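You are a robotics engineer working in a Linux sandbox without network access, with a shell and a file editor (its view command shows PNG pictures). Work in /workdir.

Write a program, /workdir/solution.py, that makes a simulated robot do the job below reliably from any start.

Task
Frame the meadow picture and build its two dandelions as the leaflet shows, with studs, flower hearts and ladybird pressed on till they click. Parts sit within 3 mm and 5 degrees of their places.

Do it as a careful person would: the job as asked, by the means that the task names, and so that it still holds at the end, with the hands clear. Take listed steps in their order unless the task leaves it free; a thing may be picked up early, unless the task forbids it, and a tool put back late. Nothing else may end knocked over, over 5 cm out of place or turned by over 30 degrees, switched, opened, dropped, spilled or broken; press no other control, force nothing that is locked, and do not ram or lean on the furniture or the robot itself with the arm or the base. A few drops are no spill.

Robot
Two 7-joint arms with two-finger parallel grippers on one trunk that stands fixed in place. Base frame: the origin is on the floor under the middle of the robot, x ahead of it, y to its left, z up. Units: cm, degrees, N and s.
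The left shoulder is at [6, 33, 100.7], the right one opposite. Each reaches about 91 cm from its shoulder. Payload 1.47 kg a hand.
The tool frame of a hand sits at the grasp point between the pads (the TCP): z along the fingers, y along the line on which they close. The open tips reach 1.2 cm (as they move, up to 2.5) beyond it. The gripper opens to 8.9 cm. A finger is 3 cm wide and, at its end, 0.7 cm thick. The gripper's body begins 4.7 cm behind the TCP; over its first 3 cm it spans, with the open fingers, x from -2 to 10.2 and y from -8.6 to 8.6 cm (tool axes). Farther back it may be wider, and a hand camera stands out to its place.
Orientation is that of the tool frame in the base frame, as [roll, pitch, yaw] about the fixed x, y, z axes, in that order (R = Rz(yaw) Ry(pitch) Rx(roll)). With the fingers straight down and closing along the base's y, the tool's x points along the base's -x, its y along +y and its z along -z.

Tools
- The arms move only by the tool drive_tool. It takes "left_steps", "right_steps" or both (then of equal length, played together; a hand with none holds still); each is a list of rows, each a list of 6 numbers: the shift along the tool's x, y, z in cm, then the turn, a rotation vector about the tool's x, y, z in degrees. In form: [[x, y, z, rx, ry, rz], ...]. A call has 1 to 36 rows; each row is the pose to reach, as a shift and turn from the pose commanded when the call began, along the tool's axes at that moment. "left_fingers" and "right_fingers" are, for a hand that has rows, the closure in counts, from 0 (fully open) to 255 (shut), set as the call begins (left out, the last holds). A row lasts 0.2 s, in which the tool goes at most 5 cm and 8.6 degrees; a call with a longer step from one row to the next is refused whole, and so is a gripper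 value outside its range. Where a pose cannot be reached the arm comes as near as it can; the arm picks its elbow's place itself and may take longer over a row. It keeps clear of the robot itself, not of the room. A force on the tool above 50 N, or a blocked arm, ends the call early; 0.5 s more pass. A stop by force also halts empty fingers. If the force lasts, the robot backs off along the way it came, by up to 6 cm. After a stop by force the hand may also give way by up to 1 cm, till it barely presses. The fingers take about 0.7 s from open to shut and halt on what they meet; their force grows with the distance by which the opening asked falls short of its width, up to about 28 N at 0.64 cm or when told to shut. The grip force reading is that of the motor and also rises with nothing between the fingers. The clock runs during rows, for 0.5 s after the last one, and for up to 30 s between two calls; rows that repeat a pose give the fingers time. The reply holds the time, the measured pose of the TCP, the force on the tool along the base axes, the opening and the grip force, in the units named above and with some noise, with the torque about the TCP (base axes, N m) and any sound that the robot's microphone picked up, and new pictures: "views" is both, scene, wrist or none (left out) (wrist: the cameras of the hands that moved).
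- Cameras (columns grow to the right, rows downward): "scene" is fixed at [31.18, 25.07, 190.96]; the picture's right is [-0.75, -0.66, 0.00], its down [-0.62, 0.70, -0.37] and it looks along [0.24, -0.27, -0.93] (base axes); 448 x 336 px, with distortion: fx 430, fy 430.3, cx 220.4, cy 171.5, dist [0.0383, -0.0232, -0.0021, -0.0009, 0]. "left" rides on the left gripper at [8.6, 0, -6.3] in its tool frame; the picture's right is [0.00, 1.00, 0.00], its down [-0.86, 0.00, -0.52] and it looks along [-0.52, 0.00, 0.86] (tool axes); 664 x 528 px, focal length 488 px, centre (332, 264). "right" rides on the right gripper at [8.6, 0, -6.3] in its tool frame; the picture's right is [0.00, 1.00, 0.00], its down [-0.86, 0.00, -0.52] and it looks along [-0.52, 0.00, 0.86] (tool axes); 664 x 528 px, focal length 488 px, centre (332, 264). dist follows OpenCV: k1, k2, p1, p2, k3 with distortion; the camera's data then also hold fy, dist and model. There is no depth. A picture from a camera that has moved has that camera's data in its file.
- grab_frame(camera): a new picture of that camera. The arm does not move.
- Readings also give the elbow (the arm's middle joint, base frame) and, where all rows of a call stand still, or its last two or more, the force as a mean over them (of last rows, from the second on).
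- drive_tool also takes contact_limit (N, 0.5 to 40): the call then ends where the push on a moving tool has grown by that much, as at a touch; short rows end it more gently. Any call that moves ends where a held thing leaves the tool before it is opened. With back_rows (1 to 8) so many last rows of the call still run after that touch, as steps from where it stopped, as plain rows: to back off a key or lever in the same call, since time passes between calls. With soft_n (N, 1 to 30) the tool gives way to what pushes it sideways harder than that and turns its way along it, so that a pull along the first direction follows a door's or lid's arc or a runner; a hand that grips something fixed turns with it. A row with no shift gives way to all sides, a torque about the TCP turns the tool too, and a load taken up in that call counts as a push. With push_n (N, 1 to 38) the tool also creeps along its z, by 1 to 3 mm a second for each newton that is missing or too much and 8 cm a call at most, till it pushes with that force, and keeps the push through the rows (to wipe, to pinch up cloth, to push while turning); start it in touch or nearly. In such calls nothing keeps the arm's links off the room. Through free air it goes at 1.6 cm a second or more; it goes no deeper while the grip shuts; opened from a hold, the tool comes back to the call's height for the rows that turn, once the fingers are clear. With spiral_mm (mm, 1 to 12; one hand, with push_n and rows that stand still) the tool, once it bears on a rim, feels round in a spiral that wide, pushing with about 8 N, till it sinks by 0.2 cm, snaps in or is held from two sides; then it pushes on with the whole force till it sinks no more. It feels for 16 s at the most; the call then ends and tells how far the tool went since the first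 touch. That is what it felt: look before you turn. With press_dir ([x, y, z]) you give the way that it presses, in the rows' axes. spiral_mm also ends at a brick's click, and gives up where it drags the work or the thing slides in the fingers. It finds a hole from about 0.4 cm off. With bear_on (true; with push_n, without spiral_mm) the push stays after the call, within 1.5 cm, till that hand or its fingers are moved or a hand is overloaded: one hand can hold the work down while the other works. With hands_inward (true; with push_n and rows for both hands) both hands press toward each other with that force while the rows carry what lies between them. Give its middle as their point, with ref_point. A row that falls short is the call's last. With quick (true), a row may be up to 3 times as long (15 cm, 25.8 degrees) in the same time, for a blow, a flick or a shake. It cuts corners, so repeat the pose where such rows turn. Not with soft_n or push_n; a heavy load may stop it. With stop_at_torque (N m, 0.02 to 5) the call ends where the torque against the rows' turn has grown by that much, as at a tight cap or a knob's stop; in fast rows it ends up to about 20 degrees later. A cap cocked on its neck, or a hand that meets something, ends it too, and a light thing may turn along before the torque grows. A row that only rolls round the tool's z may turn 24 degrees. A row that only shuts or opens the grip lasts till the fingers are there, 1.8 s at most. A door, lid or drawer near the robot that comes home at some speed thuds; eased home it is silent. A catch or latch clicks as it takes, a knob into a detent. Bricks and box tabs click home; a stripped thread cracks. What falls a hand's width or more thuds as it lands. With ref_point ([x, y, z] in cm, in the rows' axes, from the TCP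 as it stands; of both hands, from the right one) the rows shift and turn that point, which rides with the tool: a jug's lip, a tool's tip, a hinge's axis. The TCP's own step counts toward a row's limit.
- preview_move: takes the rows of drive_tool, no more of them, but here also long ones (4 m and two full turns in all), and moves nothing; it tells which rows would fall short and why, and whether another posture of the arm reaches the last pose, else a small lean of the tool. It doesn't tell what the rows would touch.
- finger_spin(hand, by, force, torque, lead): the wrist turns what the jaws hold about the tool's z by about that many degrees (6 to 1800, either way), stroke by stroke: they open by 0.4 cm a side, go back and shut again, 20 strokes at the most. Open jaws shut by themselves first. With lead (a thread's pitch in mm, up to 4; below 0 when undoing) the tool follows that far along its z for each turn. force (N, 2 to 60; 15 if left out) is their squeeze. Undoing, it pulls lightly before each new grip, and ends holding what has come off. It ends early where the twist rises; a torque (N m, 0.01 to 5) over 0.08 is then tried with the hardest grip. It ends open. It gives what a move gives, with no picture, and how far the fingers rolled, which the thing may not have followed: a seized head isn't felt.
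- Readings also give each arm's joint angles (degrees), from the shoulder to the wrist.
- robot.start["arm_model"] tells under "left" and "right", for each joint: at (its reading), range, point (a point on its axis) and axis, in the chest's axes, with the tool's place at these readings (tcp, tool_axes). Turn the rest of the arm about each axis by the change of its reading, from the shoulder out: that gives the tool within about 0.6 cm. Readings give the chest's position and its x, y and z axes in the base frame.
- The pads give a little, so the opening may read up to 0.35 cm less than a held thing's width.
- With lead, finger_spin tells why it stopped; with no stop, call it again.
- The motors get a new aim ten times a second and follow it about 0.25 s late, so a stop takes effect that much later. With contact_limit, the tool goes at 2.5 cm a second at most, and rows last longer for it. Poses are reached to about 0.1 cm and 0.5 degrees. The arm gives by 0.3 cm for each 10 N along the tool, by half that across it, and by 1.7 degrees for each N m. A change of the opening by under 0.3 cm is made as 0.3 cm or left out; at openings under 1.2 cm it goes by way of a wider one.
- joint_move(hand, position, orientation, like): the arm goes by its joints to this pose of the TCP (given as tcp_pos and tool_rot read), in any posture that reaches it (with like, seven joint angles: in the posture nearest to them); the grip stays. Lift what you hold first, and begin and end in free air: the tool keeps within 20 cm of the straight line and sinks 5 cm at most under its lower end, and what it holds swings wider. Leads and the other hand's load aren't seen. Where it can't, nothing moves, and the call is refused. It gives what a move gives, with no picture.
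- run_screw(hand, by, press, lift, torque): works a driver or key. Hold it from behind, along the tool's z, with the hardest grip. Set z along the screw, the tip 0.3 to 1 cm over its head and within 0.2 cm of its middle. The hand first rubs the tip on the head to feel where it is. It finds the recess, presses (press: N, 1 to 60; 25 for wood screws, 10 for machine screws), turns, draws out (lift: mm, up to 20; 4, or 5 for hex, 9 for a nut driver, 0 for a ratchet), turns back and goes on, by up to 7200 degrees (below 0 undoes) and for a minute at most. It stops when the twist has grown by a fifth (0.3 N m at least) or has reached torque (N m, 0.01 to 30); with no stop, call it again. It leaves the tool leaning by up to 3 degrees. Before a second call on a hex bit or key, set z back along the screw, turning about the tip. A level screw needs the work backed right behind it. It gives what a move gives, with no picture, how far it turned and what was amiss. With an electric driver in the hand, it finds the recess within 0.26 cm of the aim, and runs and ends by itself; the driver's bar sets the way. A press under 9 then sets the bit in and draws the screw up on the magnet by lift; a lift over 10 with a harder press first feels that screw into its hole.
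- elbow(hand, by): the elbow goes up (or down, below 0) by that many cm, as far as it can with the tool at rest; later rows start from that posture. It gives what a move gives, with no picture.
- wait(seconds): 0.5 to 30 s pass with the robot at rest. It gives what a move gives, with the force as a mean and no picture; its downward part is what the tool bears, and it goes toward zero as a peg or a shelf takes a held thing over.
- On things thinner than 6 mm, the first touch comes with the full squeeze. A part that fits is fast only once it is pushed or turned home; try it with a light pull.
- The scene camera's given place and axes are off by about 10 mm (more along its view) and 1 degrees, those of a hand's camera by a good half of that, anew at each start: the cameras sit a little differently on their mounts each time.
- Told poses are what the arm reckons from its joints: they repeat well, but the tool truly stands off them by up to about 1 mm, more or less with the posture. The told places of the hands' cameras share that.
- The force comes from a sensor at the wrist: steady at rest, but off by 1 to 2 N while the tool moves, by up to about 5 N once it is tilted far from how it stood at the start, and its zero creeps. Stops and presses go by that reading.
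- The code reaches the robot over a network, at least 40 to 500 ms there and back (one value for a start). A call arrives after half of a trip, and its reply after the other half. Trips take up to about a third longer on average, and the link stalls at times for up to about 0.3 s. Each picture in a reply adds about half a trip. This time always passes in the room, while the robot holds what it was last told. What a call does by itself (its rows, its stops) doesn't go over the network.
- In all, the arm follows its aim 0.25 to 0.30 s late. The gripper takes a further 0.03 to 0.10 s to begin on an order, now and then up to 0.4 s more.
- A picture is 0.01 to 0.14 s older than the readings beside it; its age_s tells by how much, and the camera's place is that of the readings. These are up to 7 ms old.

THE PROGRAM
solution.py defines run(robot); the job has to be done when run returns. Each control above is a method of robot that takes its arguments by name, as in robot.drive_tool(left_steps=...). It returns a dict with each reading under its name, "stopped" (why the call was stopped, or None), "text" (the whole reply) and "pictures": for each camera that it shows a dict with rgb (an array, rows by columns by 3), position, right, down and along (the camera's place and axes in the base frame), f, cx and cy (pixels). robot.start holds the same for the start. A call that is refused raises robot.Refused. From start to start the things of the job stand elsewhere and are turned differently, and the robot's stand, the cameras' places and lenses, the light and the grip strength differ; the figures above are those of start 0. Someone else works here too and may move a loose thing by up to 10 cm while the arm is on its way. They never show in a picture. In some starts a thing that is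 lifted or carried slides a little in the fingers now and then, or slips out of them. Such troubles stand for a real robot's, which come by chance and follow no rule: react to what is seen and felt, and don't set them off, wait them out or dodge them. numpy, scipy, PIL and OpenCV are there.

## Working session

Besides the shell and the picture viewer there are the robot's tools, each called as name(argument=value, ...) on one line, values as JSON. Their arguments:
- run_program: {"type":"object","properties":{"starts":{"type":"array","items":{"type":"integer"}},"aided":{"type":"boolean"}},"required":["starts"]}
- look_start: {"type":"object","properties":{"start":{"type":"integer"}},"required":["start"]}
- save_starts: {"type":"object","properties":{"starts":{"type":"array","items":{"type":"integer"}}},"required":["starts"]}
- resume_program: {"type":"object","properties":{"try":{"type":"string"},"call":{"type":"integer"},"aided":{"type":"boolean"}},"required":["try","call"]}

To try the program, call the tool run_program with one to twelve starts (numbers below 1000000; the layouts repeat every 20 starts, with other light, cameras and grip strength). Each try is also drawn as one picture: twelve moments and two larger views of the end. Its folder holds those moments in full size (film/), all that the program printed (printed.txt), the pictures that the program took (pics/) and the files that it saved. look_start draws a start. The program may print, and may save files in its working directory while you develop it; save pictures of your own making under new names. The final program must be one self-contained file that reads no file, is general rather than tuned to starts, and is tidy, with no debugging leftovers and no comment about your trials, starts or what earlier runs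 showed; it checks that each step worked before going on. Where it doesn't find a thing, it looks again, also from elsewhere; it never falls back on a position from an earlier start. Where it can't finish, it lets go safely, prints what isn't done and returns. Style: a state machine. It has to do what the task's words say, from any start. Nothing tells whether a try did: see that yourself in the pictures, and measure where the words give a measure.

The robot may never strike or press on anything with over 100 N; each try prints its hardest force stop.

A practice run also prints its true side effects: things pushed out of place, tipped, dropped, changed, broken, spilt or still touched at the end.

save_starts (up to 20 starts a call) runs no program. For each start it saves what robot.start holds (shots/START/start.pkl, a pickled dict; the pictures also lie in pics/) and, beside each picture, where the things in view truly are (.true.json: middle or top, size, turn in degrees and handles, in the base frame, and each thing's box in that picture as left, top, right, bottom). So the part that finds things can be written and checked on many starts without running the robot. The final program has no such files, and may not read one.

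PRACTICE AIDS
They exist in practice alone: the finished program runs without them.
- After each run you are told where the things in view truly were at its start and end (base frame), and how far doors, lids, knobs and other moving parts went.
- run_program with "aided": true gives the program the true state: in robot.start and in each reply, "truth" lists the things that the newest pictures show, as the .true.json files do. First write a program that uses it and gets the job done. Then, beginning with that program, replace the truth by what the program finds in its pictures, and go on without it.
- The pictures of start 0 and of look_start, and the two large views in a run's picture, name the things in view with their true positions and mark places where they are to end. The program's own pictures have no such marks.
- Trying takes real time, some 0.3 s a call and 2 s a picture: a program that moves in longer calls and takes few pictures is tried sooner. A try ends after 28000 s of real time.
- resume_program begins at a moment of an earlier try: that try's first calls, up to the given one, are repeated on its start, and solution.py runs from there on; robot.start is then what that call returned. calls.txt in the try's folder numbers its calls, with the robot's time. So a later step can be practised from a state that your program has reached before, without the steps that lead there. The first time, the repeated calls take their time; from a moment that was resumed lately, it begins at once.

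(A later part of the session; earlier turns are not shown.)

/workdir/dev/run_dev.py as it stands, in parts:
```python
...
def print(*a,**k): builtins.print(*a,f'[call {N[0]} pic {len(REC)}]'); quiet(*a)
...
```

run_program(starts=[91,92,93,94,95,96,97,98])

```text
start 91: the program ran to its end; ended at 997 s after 517 calls; force stops 0; side effects: none; picture: runs/047_start91/film.png
truly, at the start (base frame, cm): long frame rail middle [45.5, -8.4, 74.9], turned -82.0 degrees; short frame rail middle [66.1, -47.7, 74.9], turned 72.0 degrees; long frame rail middle [53.4, -11.0, 74.9], turned -90.0 degrees; short frame rail middle [65.1, -32.8, 74.9], turned 4.0 degrees; calyx middle [53.3, 16.5, 74.4], turned 98.0 degrees; wide petal ring middle [83.4, 16.8, 74.4], turned 98.0 degrees; small petal ring middle [61.9, 11.1, 74.4], turned -173.0 degrees; calyx middle [71.3, 22.7, 74.4], turned 69.0 degrees; wide petal ring middle [46.8, 28.7, 74.4], turned 174.0 degrees; small petal ring middle [75.1, 11.5, 74.4], turned -95.0 degrees; corner stud middle [70.6, -25.3, 74.7], turned 144.0 degrees; corner stud middle [54.7, -52.3, 74.7], turned -100.0 degrees; corner stud middle [56.2, -42.7, 74.7], turned -30.0 degrees; corner stud middle [47.6, -29.3, 74.7], turned -161.0 degrees; flower heart middle [63.6, 26.9, 74.7], turned 29.0 degrees; flower heart middle [64.1, 16.5, 74.7], turned -85.0 degrees
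truly, at the end (base frame, cm): long frame rail middle [75.3, -8.3, 76.1], turned 90.0 degrees; short frame rail middle [66.5, 3.4, 76.1], turned -180.0 degrees; long frame rail middle [57.9, -8.4, 76.1], turned -90.0 degrees; short frame rail middle [66.6, -20.0, 76.1], turned 0.0 degrees; calyx middle [68.7, -3.1, 76.1], turned 99.0 degrees; wide petal ring middle [68.6, -3.1, 77.0], turned 68.0 degrees; small petal ring middle [68.7, -3.2, 77.9], turned 173.0 degrees; calyx middle [69.5, -11.3, 76.1], turned 69.0 degrees; wide petal ring middle [69.5, -11.2, 77.0], turned 144.0 degrees; small petal ring middle [69.5, -11.3, 77.9], turned -125.0 degrees; corner stud middle [75.3, -19.9, 77.7], turned 132.0 degrees; corner stud middle [75.2, 3.5, 77.7], turned -60.0 degrees; corner stud middle [57.8, 3.3, 77.7], turned 15.0 degrees; corner stud middle [57.9, -20.1, 77.7], turned -145.0 degrees; flower heart middle [68.7, -3.1, 79.2], turned 0.0 degrees; flower heart middle [69.6, -11.3, 79.2], turned 20.0 degrees
PICK: the fingers hold 1.01 cm, not a stud
The picture is finished.

start 92: the program ran to its end; ended at 882 s after 492 calls; force stops 0; side effects: none; picture: runs/047_start92/film.png
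truly, at the start (base frame, cm): long frame rail middle [41.5, -12.1, 74.9], turned -85.0 degrees; short frame rail middle [60.7, -32.2, 74.9], turned 11.0 degrees; long frame rail middle [47.0, -14.4, 74.9], turned -90.0 degrees; short frame rail middle [68.4, -43.6, 74.9], turned 173.0 degrees; calyx middle [51.4, 13.8, 74.4], turned 174.0 degrees; wide petal ring middle [71.6, 14.5, 74.4], turned -130.0 degrees; small petal ring middle [45.2, 23.9, 74.4], turned -132.0 degrees; calyx middle [61.2, 11.6, 74.4], turned -63.0 degrees; wide petal ring middle [65.5, 24.6, 74.4], turned -110.0 degrees; small petal ring middle [47.8, 4.1, 74.4], turned 81.0 degrees; corner stud middle [48.4, -49.1, 74.7], turned 39.0 degrees; corner stud middle [52.5, -39.2, 74.7], turned -132.0 degrees; corner stud middle [37.2, -36.8, 74.7], turned -84.0 degrees; corner stud middle [47.2, -53.5, 74.7], turned -129.0 degrees; flower heart middle [84.1, 11.4, 74.7], turned -133.0 degrees; flower heart middle [35.8, -5.4, 74.7], turned 141.0 degrees
truly, at the end (base frame, cm): long frame rail middle [70.4, -13.6, 76.1], turned -90.0 degrees; short frame rail middle [61.6, -25.4, 76.1], turned 0.0 degrees; long frame rail middle [53.0, -13.6, 76.1], turned -90.0 degrees; short frame rail middle [61.7, -1.9, 76.1], turned -180.0 degrees; calyx middle [64.6, -16.6, 76.1], turned 144.0 degrees; wide petal ring middle [63.8, -8.4, 77.0], turned -146.0 degrees; small petal ring middle [63.8, -8.5, 77.9], turned -162.0 degrees; calyx middle [63.8, -8.5, 76.1], turned -92.0 degrees; wide petal ring middle [64.6, -16.7, 77.0], turned -140.0 degrees; small petal ring middle [64.7, -16.6, 77.9], turned 51.0 degrees; corner stud middle [70.3, -25.3, 77.7], turned 69.0 degrees; corner stud middle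 [52.9, -25.3, 77.7], turned -117.0 degrees; corner stud middle [52.9, -1.9, 77.7], turned -39.0 degrees; corner stud middle [70.3, -1.9, 77.7], turned -67.0 degrees; flower heart middle [63.8, -8.4, 79.2], turned -148.0 degrees; flower heart middle [64.6, -16.6, 79.2], turned 112.0 degrees
The picture is finished.

start 93: the program ran to its end; ended at 1074 s after 552 calls; force stops 0; side effects: none; picture: runs/047_start93/film.png
truly, at the start (base frame, cm): long frame rail middle [45.0, 10.2, 74.9], turned -100.0 degrees; short frame rail middle [69.8, -28.6, 74.9], turned 76.0 degrees; long frame rail middle [52.9, -2.0, 74.9], turned -92.0 degrees; short frame rail middle [53.8, -35.0, 74.9], turned 0.0 degrees; calyx middle [64.2, 21.1, 74.4], turned 151.0 degrees; wide petal ring middle [89.8, 33.0, 74.4], turned 128.0 degrees; small petal ring middle [54.4, 26.8, 74.4], turned -113.0 degrees; calyx middle [48.1, 35.8, 74.4], turned -77.0 degrees; wide petal ring middle [62.0, 30.4, 74.4], turned 11.0 degrees; small petal ring middle [44.5, 27.2, 74.4], turned 134.0 degrees; corner stud middle [69.0, -14.7, 74.7], turned 105.0 degrees; corner stud middle [43.8, -15.3, 74.7], turned -8.0 degrees; corner stud middle [46.4, -10.3, 74.7], turned -34.0 degrees; corner stud middle [55.7, -24.9, 74.7], turned 2.0 degrees; flower heart middle [72.2, 31.8, 74.7], turned 78.0 degrees; flower heart middle [66.7, 41.9, 74.7], turned 174.0 degrees
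truly, at the end (base frame, cm): long frame rail middle [75.3, 1.5, 76.1], turned 90.0 degrees; short frame rail middle [66.6, -10.2, 76.1], turned 179.0 degrees; long frame rail middle [58.0, 1.6, 76.1], turned -90.0 degrees; short frame rail middle [66.7, 13.2, 76.1], turned 180.0 degrees; calyx middle [68.9, 6.7, 76.1], turned 136.0 degrees; wide petal ring middle [68.9, 6.6, 77.0], turned 99.0 degrees; small petal ring middle [68.8, 6.7, 77.9], turned -128.0 degrees; calyx middle [69.6, -1.5, 76.1], turned -92.0 degrees; wide petal ring middle [69.6, -1.5, 77.0], turned -18.0 degrees; small petal ring middle [69.6, -1.5, 77.9], turned 97.0 degrees; corner stud middle [75.4, 13.1, 77.7], turned 46.0 degrees; corner stud middle [58.0, 13.2, 77.7], turned 7.0 degrees; corner stud middle [57.9, -10.2, 77.7], turned -38.0 degrees; corner stud middle [75.3, -10.3, 77.7], turned 15.0 degrees; flower heart middle [68.9, 6.7, 79.2], turned -104.0 degrees; flower heart middle [69.6, -1.5, 79.2], turned 70.0 degrees
ALIGN: stopped in row 4 (right hand): the held thing left the tool; the commanded pose is now the measured one
ALIGN: stopped in row 4 (left hand): the held thing left the tool; the commanded pose is now the measured one
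The picture is finished.

start 94: the program ran to its end; ended at 1007 s after 502 calls; force stops 0; side effects: none; picture: runs/047_start94/film.png
truly, at the start (base frame, cm): long frame rail middle [42.4, 3.6, 74.9], turned -92.0 degrees; short frame rail middle [61.5, -16.2, 74.9], turned -4.0 degrees; long frame rail middle [48.4, -0.7, 74.9], turned -89.0 degrees; short frame rail middle [60.4, -28.0, 74.9], turned 4.0 degrees; calyx middle [44.3, 27.5, 74.4], turned -14.0 degrees; wide petal ring middle [69.5, 24.6, 74.4], turned -120.0 degrees; small petal ring middle [85.5, 27.0, 74.4], turned -160.0 degrees; calyx middle [62.0, 38.5, 74.4], turned 49.0 degrees; wide petal ring middle [43.2, 38.6, 74.4], turned 132.0 degrees; small petal ring middle [77.1, 31.8, 74.4], turned 149.0 degrees; corner stud middle [37.5, -7.5, 74.7], turned -150.0 degrees; corner stud middle [39.7, -19.9, 74.7], turned 58.0 degrees; corner stud middle [42.1, -39.5, 74.7], turned 74.0 degrees; corner stud middle [41.2, -15.8, 74.7], turned 153.0 degrees; flower heart middle [60.1, 21.4, 74.7], turned 143.0 degrees; flower heart middle [35.6, 23.8, 74.7], turned 165.0 degrees
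truly, at the end (base frame, cm): long frame rail middle [70.7, 1.5, 76.1], turned 90.0 degrees; short frame rail middle [61.9, -10.1, 76.1], turned 0.0 degrees; long frame rail middle [53.3, 1.6, 76.1], turned -90.0 degrees; short frame rail middle [62.0, 13.2, 76.1], turned 180.0 degrees; calyx middle [64.3, 6.7, 76.1], turned -44.0 degrees; wide petal ring middle [64.2, 6.7, 77.0], turned -135.0 degrees; small petal ring middle [64.2, 6.7, 77.9], turned -177.0 degrees; calyx middle [65.0, -1.5, 76.1], turned 33.0 degrees; wide petal ring middle [65.0, -1.4, 77.0], turned 78.0 degrees; small petal ring middle [65.0, -1.4, 77.9], turned 108.0 degrees; corner stud middle [53.4, 13.3, 77.7], turned -152.0 degrees; corner stud middle [70.6, -10.2, 77.7], turned 88.0 degrees; corner stud middle [70.8, 13.2, 77.7], turned 169.0 degrees; corner stud middle [53.2, -10.1, 77.7], turned 146.0 degrees; flower heart middle [64.2, 6.7, 79.2], turned 129.0 degrees; flower heart middle [65.0, -1.5, 79.2], turned 0.0 degrees
ALIGN: stopped in row 4 (right hand): the held thing left the tool; the commanded pose is now the measured one
PICK: the fingers hold 0.80 cm, not a stud
The picture is finished.

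start 95: the program ran to its end; ended at 1058 s after 512 calls; force stops 0; side effects: none; picture: runs/047_start95/film.png
truly, at the start (base frame, cm): long frame rail middle [46.6, 2.2, 74.9], turned -89.0 degrees; short frame rail middle [66.2, -17.1, 74.9], turned 5.0 degrees; long frame rail middle [52.9, -0.7, 74.9], turned -92.0 degrees; short frame rail middle [70.3, -31.4, 74.9], turned 130.0 degrees; calyx middle [48.8, 32.6, 74.4], turned -28.0 degrees; wide petal ring middle [67.0, 30.1, 74.4], turned -162.0 degrees; small petal ring middle [56.6, 23.3, 74.4], turned -89.0 degrees; calyx middle [86.7, 30.9, 74.4], turned -112.0 degrees; wide petal ring middle [69.3, 20.9, 74.4], turned -133.0 degrees; small petal ring middle [43.6, 24.9, 74.4], turned 160.0 degrees; corner stud middle [58.1, -27.9, 74.7], turned 19.0 degrees; corner stud middle [54.0, -31.4, 74.7], turned 163.0 degrees; corner stud middle [44.1, -36.1, 74.7], turned 144.0 degrees; corner stud middle [54.2, -22.0, 74.7], turned 30.0 degrees; flower heart middle [55.4, 36.2, 74.7], turned -34.0 degrees; flower heart middle [41.3, 11.6, 74.7], turned 9.0 degrees
truly, at the end (base frame, cm): long frame rail middle [75.3, 1.3, 76.1], turned 90.0 degrees; short frame rail middle [66.6, -10.5, 76.1], turned 0.0 degrees; long frame rail middle [58.0, 1.3, 76.1], turned -90.0 degrees; short frame rail middle [66.6, 13.0, 76.1], turned 180.0 degrees; calyx middle [68.8, 6.4, 76.1], turned -72.0 degrees; wide petal ring middle [68.8, 6.4, 77.0], turned 168.0 degrees; small petal ring middle [68.8, 6.4, 77.9], turned -102.0 degrees; calyx middle [69.6, -1.7, 76.1], turned -141.0 degrees; wide petal ring middle [69.6, -1.7, 77.0], turned -148.0 degrees; small petal ring middle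 [69.6, -1.7, 77.9], turned 145.0 degrees; corner stud middle [75.3, -10.5, 77.7], turned 33.0 degrees; corner stud middle [57.9, 13.0, 77.7], turned -155.0 degrees; corner stud middle [75.3, 12.9, 77.7], turned -156.0 degrees; corner stud middle [57.9, -10.4, 77.7], turned 48.0 degrees; flower heart middle [68.8, 6.5, 79.2], turned -65.0 degrees; flower heart middle [69.6, -1.7, 79.2], turned 39.0 degrees
PICK: the fingers hold 0.81 cm, not a stud
The picture is finished.

start 96: the program ran to its end; ended at 946 s after 460 calls; force stops 0; side effects: none; picture: runs/047_start96/film.png
truly, at the start (base frame, cm): long frame rail middle [41.2, 5.2, 74.9], turned 87.0 degrees; short frame rail middle [59.7, -19.6, 74.9], turned 0.0 degrees; long frame rail middle [47.8, -3.0, 74.9], turned -85.0 degrees; short frame rail middle [69.3, -36.2, 74.9], turned -83.0 degrees; calyx middle [66.5, 20.4, 74.4], turned 16.0 degrees; wide petal ring middle [44.2, 29.2, 74.4], turned 31.0 degrees; small petal ring middle [56.0, 20.9, 74.4], turned 32.0 degrees; calyx middle [79.0, 33.6, 74.4], turned 24.0 degrees; wide petal ring middle [75.3, 24.6, 74.4], turned 105.0 degrees; small petal ring middle [65.5, 30.4, 74.4], turned 106.0 degrees; corner stud middle [46.2, -33.1, 74.7], turned 65.0 degrees; corner stud middle [49.6, -27.6, 74.7], turned 171.0 degrees; corner stud middle [53.6, -32.9, 74.7], turned -177.0 degrees; corner stud middle [40.7, -34.2, 74.7], turned -168.0 degrees; flower heart middle [42.3, 40.3, 74.7], turned -37.0 degrees; flower heart middle [50.1, 17.3, 74.7], turned 44.0 degrees
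truly, at the end (base frame, cm): long frame rail middle [70.3, -3.2, 76.1], turned -90.0 degrees; short frame rail middle [61.6, -15.0, 76.1], turned 0.0 degrees; long frame rail middle [53.0, -3.4, 76.1], turned -90.0 degrees; short frame rail middle [61.5, 8.4, 76.1], turned 0.0 degrees; calyx middle [63.8, 2.0, 76.1], turned 1.0 degrees; wide petal ring middle [63.7, 2.0, 77.0], turned 16.0 degrees; small petal ring middle [63.7, 1.9, 77.9], turned 17.0 degrees; calyx middle [64.6, -6.2, 76.1], turned -6.0 degrees; wide petal ring middle [64.7, -6.3, 77.0], turned 75.0 degrees; small petal ring middle [64.6, -6.3, 77.9], turned 75.0 degrees; corner stud middle [52.8, 8.4, 77.7], turned 112.0 degrees; corner stud middle [52.9, -15.0, 77.7], turned -175.0 degrees; corner stud middle [70.3, -14.9, 77.7], turned -162.0 degrees; corner stud middle [70.2, 8.5, 77.7], turned -124.0 degrees; flower heart middle [63.7, 1.9, 79.2], turned 38.0 degrees; flower heart middle [64.6, -6.3, 79.2], turned 30.0 degrees
The picture is finished.

start 97: the program ran to its end; ended at 1349 s after 673 calls; force stops 0; side effects: none; picture: runs/047_start97/film.png
truly, at the start (base frame, cm): long frame rail middle [46.1, -8.5, 74.9], turned -90.0 degrees; short frame rail middle [69.0, -46.0, 74.9], turned -64.0 degrees; long frame rail middle [52.9, -6.8, 74.9], turned -89.0 degrees; short frame rail middle [67.2, -32.8, 74.9], turned 0.0 degrees; calyx middle [65.5, 12.8, 74.4], turned 75.0 degrees; wide petal ring middle [81.3, 22.0, 74.4], turned -23.0 degrees; small petal ring middle [55.5, 22.8, 74.4], turned -88.0 degrees; calyx middle [73.4, 10.3, 74.4], turned -178.0 degrees; wide petal ring middle [62.4, 30.8, 74.4], turned -102.0 degrees; small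 petal ring middle [44.2, 13.6, 74.4], turned 167.0 degrees; corner stud middle [49.0, -39.0, 74.7], turned -76.0 degrees; corner stud middle [47.0, -25.7, 74.7], turned -69.0 degrees; corner stud middle [41.0, -4.7, 74.7], turned 143.0 degrees; corner stud middle [52.5, -30.2, 74.7], turned -112.0 degrees; flower heart middle [51.4, 14.2, 74.7], turned -160.0 degrees; flower heart middle [51.9, 28.9, 74.7], turned 68.0 degrees
truly, at the end (base frame, cm): long frame rail middle [75.4, -8.6, 76.1], turned -90.0 degrees; short frame rail middle [66.7, 3.2, 76.1], turned 0.0 degrees; long frame rail middle [58.1, -8.5, 76.1], turned -90.0 degrees; short frame rail middle [66.7, -20.2, 76.1], turned 0.0 degrees; calyx middle [68.9, -3.4, 76.1], turned 60.0 degrees; wide petal ring middle [68.9, -3.4, 77.0], turned -53.0 degrees; small petal ring middle [68.9, -3.4, 77.9], turned -119.0 degrees; calyx middle [69.7, -11.5, 76.1], turned 167.0 degrees; wide petal ring middle [69.7, -11.5, 77.0], turned -133.0 degrees; small petal ring middle [69.7, -11.5, 77.9], turned 151.0 degrees; corner stud middle [75.4, 3.2, 77.7], turned -31.0 degrees; corner stud middle [57.9, -20.2, 77.7], turned -67.0 degrees; corner stud middle [58.0, 3.2, 77.7], turned 143.0 degrees; corner stud middle [75.3, -20.2, 77.7], turned -97.0 degrees; flower heart middle [68.9, -3.3, 79.2], turned 124.0 degrees; flower heart middle [69.7, -11.5, 79.2], turned 98.0 degrees
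ALIGN: stopped in row 4 (right hand): the held thing left the tool; the commanded pose is now the measured one
PICK: the brown heart does not lie between the fingers as it should
ALIGN: stopped in row 4 (right hand): the held thing left the tool; the commanded pose is now the measured one
The picture is finished.

start 98: the program ran to its end; ended at 924 s after 473 calls; force stops 0; side effects: none; picture: runs/047_start98/film.png
truly, at the start (base frame, cm): long frame rail middle [41.4, -9.7, 74.9], turned 96.0 degrees; short frame rail middle [56.5, -21.5, 74.9], turned -178.0 degrees; long frame rail middle [47.1, -3.2, 74.9], turned -91.0 degrees; short frame rail middle [65.8, -28.1, 74.9], turned 179.0 degrees; calyx middle [57.2, 17.5, 74.4], turned -39.0 degrees; wide petal ring middle [67.2, 19.3, 74.4], turned 162.0 degrees; small petal ring middle [76.7, 26.7, 74.4], turned -46.0 degrees; calyx middle [68.3, 29.9, 74.4], turned 153.0 degrees; wide petal ring middle [46.3, 16.2, 74.4], turned 144.0 degrees; small petal ring middle [46.2, 26.0, 74.4], turned 8.0 degrees; corner stud middle [74.5, -35.5, 74.7], turned -114.0 degrees; corner stud middle [56.6, -36.6, 74.7], turned 84.0 degrees; corner stud middle [39.8, 8.7, 74.7], turned -121.0 degrees; corner stud middle [50.5, -31.1, 74.7], turned -134.0 degrees; flower heart middle [49.0, 35.0, 74.7], turned -72.0 degrees; flower heart middle [58.1, 25.7, 74.7], turned 11.0 degrees
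truly, at the end (base frame, cm): long frame rail middle [70.3, -3.8, 76.1], turned -90.0 degrees; short frame rail middle [61.5, -15.4, 76.1], turned 180.0 degrees; long frame rail middle [53.0, -3.6, 76.1], turned -90.0 degrees; short frame rail middle [61.6, 8.0, 76.1], turned 0.0 degrees; calyx middle [63.8, 1.5, 76.1], turned -53.0 degrees; wide petal ring middle [63.8, 1.4, 77.0], turned 147.0 degrees; small petal ring middle [63.8, 1.4, 77.9], turned -76.0 degrees; calyx middle [64.6, -6.7, 76.1], turned 138.0 degrees; wide petal ring middle [64.6, -6.8, 77.0], turned 128.0 degrees; small petal ring middle [64.6, -6.8, 77.9], turned -22.0 degrees; corner stud middle [70.2, -15.5, 77.7], turned -69.0 degrees; corner stud middle [70.3, 7.9, 77.7], turned 128.0 degrees; corner stud middle [52.9, 8.0, 77.7], turned -134.0 degrees; corner stud middle [52.8, -15.4, 77.7], turned -119.0 degrees; flower heart middle [63.8, 1.5, 79.2], turned -103.0 degrees; flower heart middle [64.6, -6.7, 79.2], turned -20.0 degrees
PICK: the fingers hold 1.60 cm, not a short rail
The picture is finished.
```

run_program(starts=[99,100,101,102,103,104,105,106])

```text
start 99: the program ran to its end; ended at 904 s after 476 calls; force stops 0; side effects: none; picture: runs/048_start99/film.png
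truly, at the start (base frame, cm): long frame rail middle [46.1, -8.5, 74.9], turned -90.0 degrees; short frame rail middle [67.4, -26.0, 74.9], turned 1.0 degrees; long frame rail middle [52.2, -9.9, 74.9], turned -93.0 degrees; short frame rail middle [65.1, -32.5, 74.9], turned 2.0 degrees; calyx middle [70.4, 11.1, 74.4], turned 118.0 degrees; wide petal ring middle [59.4, 12.6, 74.4], turned -101.0 degrees; small petal ring middle [66.0, 31.8, 74.4], turned -135.0 degrees; calyx middle [74.3, 27.6, 74.4], turned 57.0 degrees; wide petal ring middle [49.0, 29.8, 74.4], turned -172.0 degrees; small petal ring middle [51.3, 17.0, 74.4], turned -7.0 degrees; corner stud middle [73.4, -40.1, 74.7], turned -110.0 degrees; corner stud middle [48.6, -28.7, 74.7], turned -54.0 degrees; corner stud middle [50.1, 7.5, 74.7], turned -173.0 degrees; corner stud middle [43.2, -31.6, 74.7], turned 161.0 degrees; flower heart middle [44.2, 11.0, 74.7], turned 143.0 degrees; flower heart middle [59.2, 27.5, 74.7], turned -110.0 degrees
truly, at the end (base frame, cm): long frame rail middle [75.3, -8.7, 76.1], turned 90.0 degrees; short frame rail middle [66.6, -20.3, 76.1], turned 0.0 degrees; long frame rail middle [57.9, -8.6, 76.1], turned -90.0 degrees; short frame rail middle [66.5, 3.1, 76.1], turned 0.0 degrees; calyx middle [68.7, -3.5, 76.1], turned 104.0 degrees; wide petal ring middle [68.8, -3.5, 77.0], turned -116.0 degrees; small petal ring middle [68.7, -3.5, 77.9], turned -165.0 degrees; calyx middle [69.5, -11.7, 76.1], turned 27.0 degrees; wide petal ring middle [69.6, -11.7, 77.0], turned 158.0 degrees; small petal ring middle [69.6, -11.6, 77.9], turned -21.0 degrees; corner stud middle [75.3, -20.3, 77.7], turned -95.0 degrees; corner stud middle [57.9, -20.3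, 77.7], turned -39.0 degrees; corner stud middle [57.8, 3.1, 77.7], turned -173.0 degrees; corner stud middle [75.2, 3.1, 77.7], turned -168.0 degrees; flower heart middle [68.7, -3.4, 79.2], turned 141.0 degrees; flower heart middle [69.5, -11.6, 79.2], turned -140.0 degrees
PICK: the fingers hold 1.60 cm, not a short rail
The picture is finished.

start 100: the program ran to its end; ended at 1006 s after 541 calls; force stops 0; side effects: none; picture: runs/048_start100/film.png
truly, at the start (base frame, cm): long frame rail middle [46.1, 1.5, 74.9], turned -90.0 degrees; short frame rail middle [78.2, -31.9, 74.9], turned 98.0 degrees; long frame rail middle [52.2, -1.7, 74.9], turned -95.0 degrees; short frame rail middle [59.9, -36.0, 74.9], turned 91.0 degrees; calyx middle [58.3, 29.6, 74.4], turned -48.0 degrees; wide petal ring middle [52.0, 21.1, 74.4], turned -24.0 degrees; small petal ring middle [69.1, 24.2, 74.4], turned 82.0 degrees; calyx middle [76.1, 34.0, 74.4], turned 49.0 degrees; wide petal ring middle [61.0, 20.1, 74.4], turned -55.0 degrees; small petal ring middle [81.2, 26.6, 74.4], turned -8.0 degrees; corner stud middle [65.0, -24.3, 74.7], turned -154.0 degrees; corner stud middle [45.5, -31.3, 74.7], turned -47.0 degrees; corner stud middle [45.7, -22.6, 74.7], turned -114.0 degrees; corner stud middle [67.2, -33.1, 74.7], turned 20.0 degrees; flower heart middle [66.8, 39.1, 74.7], turned -75.0 degrees; flower heart middle [45.6, 20.0, 74.7], turned 61.0 degrees
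truly, at the end (base frame, cm): long frame rail middle [75.2, 1.3, 76.1], turned -90.0 degrees; short frame rail middle [66.6, 13.0, 76.1], turned 0.0 degrees; long frame rail middle [57.9, 1.4, 76.1], turned -90.0 degrees; short frame rail middle [66.5, -10.5, 76.1], turned 180.0 degrees; calyx middle [68.7, 6.4, 76.1], turned -92.0 degrees; wide petal ring middle [68.7, 6.4, 77.0], turned -40.0 degrees; small petal ring middle [68.7, 6.4, 77.9], turned 50.0 degrees; calyx middle [69.5, -1.8, 76.1], turned 33.0 degrees; wide petal ring middle [69.5, -1.8, 77.0], turned -90.0 degrees; small petal ring middle [69.5, -1.7, 77.9], turned -69.0 degrees; corner stud middle [75.1, -10.5, 77.7], turned -139.0 degrees; corner stud middle [57.8, 13.0, 77.7], turned -3.0 degrees; corner stud middle [57.7, -10.4, 77.7], turned -99.0 degrees; corner stud middle [75.2, 12.9, 77.7], turned 50.0 degrees; flower heart middle [68.7, 6.5, 79.2], turned -75.0 degrees; flower heart middle [69.5, -1.8, 79.2], turned 45.0 degrees
PICK: the fingers hold 3.71 cm, not a white wide ring
ALIGN: stopped (left hand): the held thing left the tool; the commanded pose is now the measured one
The picture is finished.

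start 101: the program ran to its end; ended at 860 s after 473 calls; force stops 0; side effects: none; picture: runs/048_start101/film.png
truly, at the start (base frame, cm): long frame rail middle [40.8, -1.0, 74.9], turned 99.0 degrees; short frame rail middle [53.5, -21.8, 74.9], turned -13.0 degrees; long frame rail middle [47.6, -0.3, 74.9], turned -88.0 degrees; short frame rail middle [55.3, -28.7, 74.9], turned 180.0 degrees; calyx middle [83.1, 28.0, 74.4], turned 8.0 degrees; wide petal ring middle [66.2, 33.2, 74.4], turned -83.0 degrees; small petal ring middle [63.7, 14.5, 74.4], turned -111.0 degrees; calyx middle [50.2, 32.0, 74.4], turned 101.0 degrees; wide petal ring middle [51.4, 19.3, 74.4], turned 22.0 degrees; small petal ring middle [75.0, 25.3, 74.4], turned 77.0 degrees; corner stud middle [41.7, -35.7, 74.7], turned 145.0 degrees; corner stud middle [44.4, -40.3, 74.7], turned 161.0 degrees; corner stud middle [75.3, -29.3, 74.7], turned -58.0 degrees; corner stud middle [50.2, -34.0, 74.7], turned 100.0 degrees; flower heart middle [38.2, 18.8, 74.7], turned -172.0 degrees; flower heart middle [59.2, 29.6, 74.7], turned -115.0 degrees
truly, at the end (base frame, cm): long frame rail middle [70.2, -3.5, 76.1], turned -90.0 degrees; short frame rail middle [61.5, -15.2, 76.1], turned 0.0 degrees; long frame rail middle [52.9, -3.5, 76.1], turned -90.0 degrees; short frame rail middle [61.6, 8.2, 76.1], turned 180.0 degrees; calyx middle [64.6, -6.6, 76.1], turned -21.0 degrees; wide petal ring middle [63.7, 1.7, 77.0], turned -113.0 degrees; small petal ring middle [63.7, 1.7, 77.9], turned -126.0 degrees; calyx middle [63.8, 1.7, 76.1], turned 57.0 degrees; wide petal ring middle [64.5, -6.5, 77.0], turned 8.0 degrees; small petal ring middle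 [64.5, -6.6, 77.9], turned 48.0 degrees; corner stud middle [52.8, 8.2, 77.7], turned -170.0 degrees; corner stud middle [70.2, 8.2, 77.7], turned -154.0 degrees; corner stud middle [70.2, -15.2, 77.7], turned -43.0 degrees; corner stud middle [52.8, -15.2, 77.7], turned 131.0 degrees; flower heart middle [63.7, 1.7, 79.2], turned -173.0 degrees; flower heart middle [64.5, -6.5, 79.2], turned -144.0 degrees
The picture is finished.

start 102: the program ran to its end; ended at 1125 s after 567 calls; force stops 0; side effects: none; picture: runs/048_start102/film.png
truly, at the start (base frame, cm): long frame rail middle [55.6, -4.8, 74.9], turned 90.0 degrees; short frame rail middle [76.2, -22.0, 74.9], turned 7.0 degrees; long frame rail middle [61.5, -2.9, 74.9], turned 92.0 degrees; short frame rail middle [77.2, -27.8, 74.9], turned 0.0 degrees; calyx middle [84.1, 15.5, 74.4], turned -89.0 degrees; wide petal ring middle [60.9, 26.4, 74.4], turned 77.0 degrees; small petal ring middle [61.4, 17.8, 74.4], turned 43.0 degrees; calyx middle [70.5, 32.9, 74.4], turned 150.0 degrees; wide petal ring middle [80.4, 28.4, 74.4], turned 163.0 degrees; small petal ring middle [74.7, 18.5, 74.4], turned 108.0 degrees; corner stud middle [63.1, -31.5, 74.7], turned 44.0 degrees; corner stud middle [76.6, -35.9, 74.7], turned 65.0 degrees; corner stud middle [64.0, -43.1, 74.7], turned 13.0 degrees; corner stud middle [60.3, -20.5, 74.7], turned 154.0 degrees; flower heart middle [54.3, 13.9, 74.7], turned -139.0 degrees; flower heart middle [69.7, 15.6, 74.7], turned -7.0 degrees
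truly, at the end (base frame, cm): long frame rail middle [85.3, -3.4, 76.1], turned -90.0 degrees; short frame rail middle [76.7, -15.1, 76.1], turned 0.0 degrees; long frame rail middle [67.9, -3.5, 76.1], turned 90.0 degrees; short frame rail middle [76.5, 8.3, 76.1], turned 1.0 degrees; calyx middle [79.6, -6.4, 76.1], turned -104.0 degrees; wide petal ring middle [78.6, 1.8, 77.0], turned 48.0 degrees; small petal ring middle [78.7, 1.8, 77.9], turned 29.0 degrees; calyx middle [78.7, 1.8, 76.1], turned 121.0 degrees; wide petal ring middle [79.6, -6.4, 77.0], turned 134.0 degrees; small petal ring middle [79.6, -6.4, 77.9], turned 79.0 degrees; corner stud middle [85.4, -15.0, 77.7], turned 59.0 degrees; corner stud middle [67.8, 8.2, 77.7], turned 110.0 degrees; corner stud middle [85.2, 8.3, 77.7], turned 91.0 degrees; corner stud middle [68.0, -15.2, 77.7], turned 155.0 degrees; flower heart middle [78.7, 1.8, 79.2], turned 14.0 degrees; flower heart middle [79.6, -6.4, 79.2], turned -20.0 degrees
RELAY: stopped (right hand): the held thing left the tool; the commanded pose is now the measured one
PICK: the fingers hold 1.59 cm, not a short rail
The picture is finished.

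start 103: the program ran to its end; ended at 872 s after 474 calls; force stops 0; side effects: none; picture: runs/048_start103/film.png
truly, at the start (base frame, cm): long frame rail middle [46.6, -1.7, 74.9], turned -90.0 degrees; short frame rail middle [68.6, -21.7, 74.9], turned 12.0 degrees; long frame rail middle [52.4, 2.3, 74.9], turned -88.0 degrees; short frame rail middle [78.6, -34.0, 74.9], turned -30.0 degrees; calyx middle [61.8, 15.1, 74.4], turned 0.0 degrees; wide petal ring middle [43.8, 28.7, 74.4], turned -132.0 degrees; small petal ring middle [53.6, 19.0, 74.4], turned 174.0 degrees; calyx middle [70.6, 15.0, 74.4], turned 101.0 degrees; wide petal ring middle [54.8, 36.3, 74.4], turned 127.0 degrees; small petal ring middle [60.1, 22.2, 74.4], turned -179.0 degrees; corner stud middle [45.8, -27.4, 74.7], turned 10.0 degrees; corner stud middle [59.5, -33.6, 74.7], turned -22.0 degrees; corner stud middle [54.8, -27.3, 74.7], turned -132.0 degrees; corner stud middle [44.2, -19.0, 74.7], turned 140.0 degrees; flower heart middle [41.8, 18.0, 74.7], turned -179.0 degrees; flower heart middle [47.6, 21.7, 74.7], turned -32.0 degrees
truly, at the end (base frame, cm): long frame rail middle [75.3, -3.4, 76.1], turned 90.0 degrees; short frame rail middle [66.6, -15.2, 76.1], turned 0.0 degrees; long frame rail middle [58.0, -3.5, 76.1], turned -90.0 degrees; short frame rail middle [66.7, 8.2, 76.1], turned 0.0 degrees; calyx middle [68.8, 1.7, 76.1], turned -14.0 degrees; wide petal ring middle [68.8, 1.8, 77.0], turned -147.0 degrees; small petal ring middle [68.8, 1.7, 77.9], turned 159.0 degrees; calyx middle [69.6, -6.4, 76.1], turned 130.0 degrees; wide petal ring middle [69.6, -6.4, 77.0], turned 98.0 degrees; small petal ring middle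 [69.6, -6.4, 77.9], turned 166.0 degrees; corner stud middle [57.9, 8.3, 77.7], turned 40.0 degrees; corner stud middle [75.3, 8.2, 77.7], turned -22.0 degrees; corner stud middle [75.3, -15.2, 77.7], turned -118.0 degrees; corner stud middle [57.9, -15.1, 77.7], turned 139.0 degrees; flower heart middle [68.8, 1.8, 79.2], turned -180.0 degrees; flower heart middle [69.6, -6.4, 79.2], turned -47.0 degrees
INSERT: the short rail did not go onto its peg
The picture is finished.

start 104: the program ran to its end; ended at 996 s after 550 calls; force stops 0; side effects: none; picture: runs/048_start104/film.png
truly, at the start (base frame, cm): long frame rail middle [56.1, 1.5, 74.9], turned -90.0 degrees; short frame rail middle [72.4, -31.0, 74.9], turned -13.0 degrees; long frame rail middle [63.3, -0.6, 74.9], turned -91.0 degrees; short frame rail middle [71.3, -19.8, 74.9], turned -13.0 degrees; calyx middle [88.4, 30.5, 74.4], turned 43.0 degrees; wide petal ring middle [72.8, 25.7, 74.4], turned -90.0 degrees; small petal ring middle [58.0, 41.1, 74.4], turned 41.0 degrees; calyx middle [81.7, 20.4, 74.4], turned 21.0 degrees; wide petal ring middle [77.1, 39.2, 74.4], turned -34.0 degrees; small petal ring middle [64.4, 35.5, 74.4], turned -176.0 degrees; corner stud middle [52.0, -7.5, 74.7], turned 2.0 degrees; corner stud middle [56.5, -30.1, 74.7], turned 0.0 degrees; corner stud middle [54.8, -18.4, 74.7], turned 3.0 degrees; corner stud middle [58.6, -24.4, 74.7], turned 92.0 degrees; flower heart middle [68.5, 42.6, 74.7], turned -117.0 degrees; flower heart middle [66.7, 18.1, 74.7], turned 39.0 degrees
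truly, at the end (base frame, cm): long frame rail middle [85.2, 1.3, 76.1], turned -90.0 degrees; short frame rail middle [76.6, 13.1, 76.1], turned 0.0 degrees; long frame rail middle [67.9, 1.5, 76.1], turned -90.0 degrees; short frame rail middle [76.5, -10.4, 76.1], turned 0.0 degrees; calyx middle [79.5, -1.7, 76.1], turned 13.0 degrees; wide petal ring middle [78.7, 6.5, 77.0], turned -105.0 degrees; small petal ring middle [78.7, 6.5, 77.9], turned 11.0 degrees; calyx middle [78.8, 6.5, 76.1], turned 36.0 degrees; wide petal ring middle [79.5, -1.7, 77.0], turned -64.0 degrees; small petal ring middle [79.5, -1.7, 77.9], turned 155.0 degrees; corner stud middle [67.9, 13.1, 77.7], turned 17.0 degrees; corner stud middle [85.3, 13.0, 77.7], turned 90.0 degrees; corner stud middle [67.8, -10.3, 77.7], turned 15.0 degrees; corner stud middle [85.2, -10.4, 77.7], turned 105.0 degrees; flower heart middle [78.8, 6.5, 79.2], turned -147.0 degrees; flower heart middle [79.5, -1.7, 79.2], turned 25.0 degrees
The picture is finished.

start 105: the program ran to its end; ended at 959 s after 499 calls; force stops 0; side effects: none; picture: runs/048_start105/film.png
truly, at the start (base frame, cm): long frame rail middle [47.0, 6.9, 74.9], turned -90.0 degrees; short frame rail middle [67.2, -17.0, 74.9], turned 0.0 degrees; long frame rail middle [53.0, -5.5, 74.9], turned -92.0 degrees; short frame rail middle [63.7, -30.9, 74.9], turned -92.0 degrees; calyx middle [53.4, 20.7, 74.4], turned -103.0 degrees; wide petal ring middle [70.9, 28.7, 74.4], turned 83.0 degrees; small petal ring middle [45.7, 29.1, 74.4], turned 41.0 degrees; calyx middle [83.9, 30.9, 74.4], turned -90.0 degrees; wide petal ring middle [67.8, 20.1, 74.4], turned -103.0 degrees; small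 petal ring middle [58.2, 34.4, 74.4], turned -83.0 degrees; corner stud middle [54.0, -35.8, 74.7], turned 173.0 degrees; corner stud middle [43.1, -36.6, 74.7], turned 17.0 degrees; corner stud middle [55.2, -23.2, 74.7], turned -180.0 degrees; corner stud middle [47.8, -15.4, 74.7], turned -39.0 degrees; flower heart middle [63.8, 32.8, 74.7], turned 75.0 degrees; flower heart middle [59.5, 26.9, 74.7], turned -138.0 degrees
truly, at the end (base frame, cm): long frame rail middle [75.3, 1.3, 76.1], turned 90.0 degrees; short frame rail middle [66.5, -10.3, 76.1], turned 0.0 degrees; long frame rail middle [57.9, 1.4, 76.1], turned -90.0 degrees; short frame rail middle [66.6, 13.0, 76.1], turned 0.0 degrees; calyx middle [68.7, 6.5, 76.1], turned -117.0 degrees; wide petal ring middle [68.7, 6.5, 77.0], turned 53.0 degrees; small petal ring middle [68.7, 6.5, 77.9], turned 12.0 degrees; calyx middle [69.5, -1.7, 76.1], turned -120.0 degrees; wide petal ring middle [69.4, -1.7, 77.0], turned -134.0 degrees; small petal ring middle [69.5, -1.7, 77.9], turned -128.0 degrees; corner stud middle [75.3, 13.0, 77.7], turned -143.0 degrees; corner stud middle [57.9, 13.1, 77.7], turned 78.0 degrees; corner stud middle [75.2, -10.4, 77.7], turned -166.0 degrees; corner stud middle [57.8, -10.3, 77.7], turned -40.0 degrees; flower heart middle [68.7, 6.5, 79.2], turned 43.0 degrees; flower heart middle [69.5, -1.7, 79.2], turned -138.0 degrees
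The picture is finished.

start 106: the program ran to its end; ended at 887 s after 454 calls; force stops 0; side effects: none; picture: runs/048_start106/film.png
truly, at the start (base frame, cm): long frame rail middle [39.7, 2.7, 74.9], turned -96.0 degrees; short frame rail middle [62.1, -23.3, 74.9], turned 0.0 degrees; long frame rail middle [46.7, -0.4, 74.9], turned -85.0 degrees; short frame rail middle [71.7, -38.7, 74.9], turned 137.0 degrees; calyx middle [78.1, 24.8, 74.4], turned -153.0 degrees; wide petal ring middle [52.7, 30.4, 74.4], turned -174.0 degrees; small petal ring middle [58.1, 14.5, 74.4], turned -176.0 degrees; calyx middle [64.2, 28.5, 74.4], turned 31.0 degrees; wide petal ring middle [68.1, 17.1, 74.4], turned -73.0 degrees; small petal ring middle [39.0, 33.9, 74.4], turned 18.0 degrees; corner stud middle [46.2, -19.7, 74.7], turned -148.0 degrees; corner stud middle [39.7, -20.5, 74.7], turned 27.0 degrees; corner stud middle [51.1, -29.7, 74.7], turned -76.0 degrees; corner stud middle [40.0, -43.3, 74.7], turned 25.0 degrees; flower heart middle [54.6, 20.8, 74.7], turned 62.0 degrees; flower heart middle [37.9, 25.0, 74.7], turned -155.0 degrees
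truly, at the end (base frame, cm): long frame rail middle [70.3, -3.5, 76.1], turned 90.0 degrees; short frame rail middle [61.6, -15.3, 76.1], turned 0.0 degrees; long frame rail middle [53.0, -3.5, 76.1], turned -90.0 degrees; short frame rail middle [61.6, 8.2, 76.1], turned 180.0 degrees; calyx middle [64.6, -6.6, 76.1], turned 117.0 degrees; wide petal ring middle [63.8, 1.6, 77.0], turned 157.0 degrees; small petal ring middle [63.8, 1.6, 77.9], turned 168.0 degrees; calyx middle [63.8, 1.6, 76.1], turned -9.0 degrees; wide petal ring middle [64.6, -6.6, 77.0], turned -104.0 degrees; small petal ring middle [64.6, -6.6, 77.9], turned -30.0 degrees; corner stud middle [52.9, -15.2, 77.7], turned -146.0 degrees; corner stud middle [52.9, 8.2, 77.7], turned 44.0 degrees; corner stud middle [70.3, -15.3, 77.7], turned -30.0 degrees; corner stud middle [70.3, 8.1, 77.7], turned 68.0 degrees; flower heart middle [63.8, 1.7, 79.2], turned 46.0 degrees; flower heart middle [64.6, -6.5, 79.2], turned 175.0 degrees
The picture is finished.
```

```bash
cd /workdir && export OMP_NUM_THREADS=1 && cmp solution.py v/final_2.py && echo same && cat dev/end2.py && python3 dev/end2.py '047_*' '048_*' && python3 -c "
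from PIL import Image
print(Image.open('v/s1.png').size)"
```

```text
same
# end pictures from the pics folder: last picture and the last close one, rectified in base axes (x up, -y right)
import sys,glob,json,numpy as np,cv2
def load(f):
    j=json.load(open(f)); return cv2.imread(f[:-4]+'png'),np.array(j['position']),np.c_[j['right'],j['down'],j['along']],j['f'],np.array([j['cx'],j['cy']])
def rect(v,c,half,n):
    im,p,R,f,cc=v
    ys=np.linspace(half[1],-half[1],int(n*half[1]/half[0])); xs=np.linspace(half[0],-half[0],n)
    P=np.stack([*np.meshgrid(xs,ys,indexing='ij'),np.zeros((n,len(ys)))],-1)+c
    q=(P-p)@R; u=(q[...,:2]/q[...,2:]*f+cc).astype(np.float32)
    return cv2.remap(im,u,None,cv2.INTER_LINEAR)
def hit(v,u,z):
    im,p,R,f,cc=v; d=R@np.r_[(u-cc)/f,1]; return p+d*(z-p[2])/d[2]
def red(v):
    b,g,r=np.moveaxis(cv2.GaussianBlur(v[0].astype(np.float32),None,1.5)+8,-1,0)
    m=cv2.morphologyEx((r/g>3.2).astype(np.uint8),cv2.MORPH_CLOSE,np.ones((15,15)))
    n,l,st,c=cv2.connectedComponentsWithStats(m)
    if n<2: return None,0
    k=1+st[1:,4].argmax(); return c[k],st[k,4]
tiles=[]
for run in sorted(sum((glob.glob('runs/'+a) for a in sys.argv[1:]),[])):
    fs=sorted(glob.glob(run+'/pics/*t.json'),key=lambda f:int(f.split('/')[-1].split('_')[0]))
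    v=load(fs[-1]); c=hit(v,v[4]+(0,-29),74); a=rect(v,c+(0,0,3),(13,16),240)
    b=np.zeros((240,240,3),np.uint8)
    for f in fs[-2:-7:-1]:
        w=load(f); u,area=red(w)
        if area>2500 and 50<u[0]<610 and 50<u[1]<480:
            b=rect(w,hit(w,u,76.9)+(0,0,0.35),(2,2),240); break
    t=(255*(np.hstack([a,b])/255.)**.7).astype(np.uint8); cv2.putText(t,run[5:],(4,14),0,.5,(255,0,255),2)
    for y in range(80,170,20): t[y,-240:-215]=t[y,-25:]=(255,0,255)
    tiles.append(t)
while len(tiles)%2: tiles.append(0*tiles[0])
cv2.imwrite('v/s1.png',np.vstack([np.hstack(tiles[i:i+2]) for i in range(0,len(tiles),2)]))
(1070, 1920)
```

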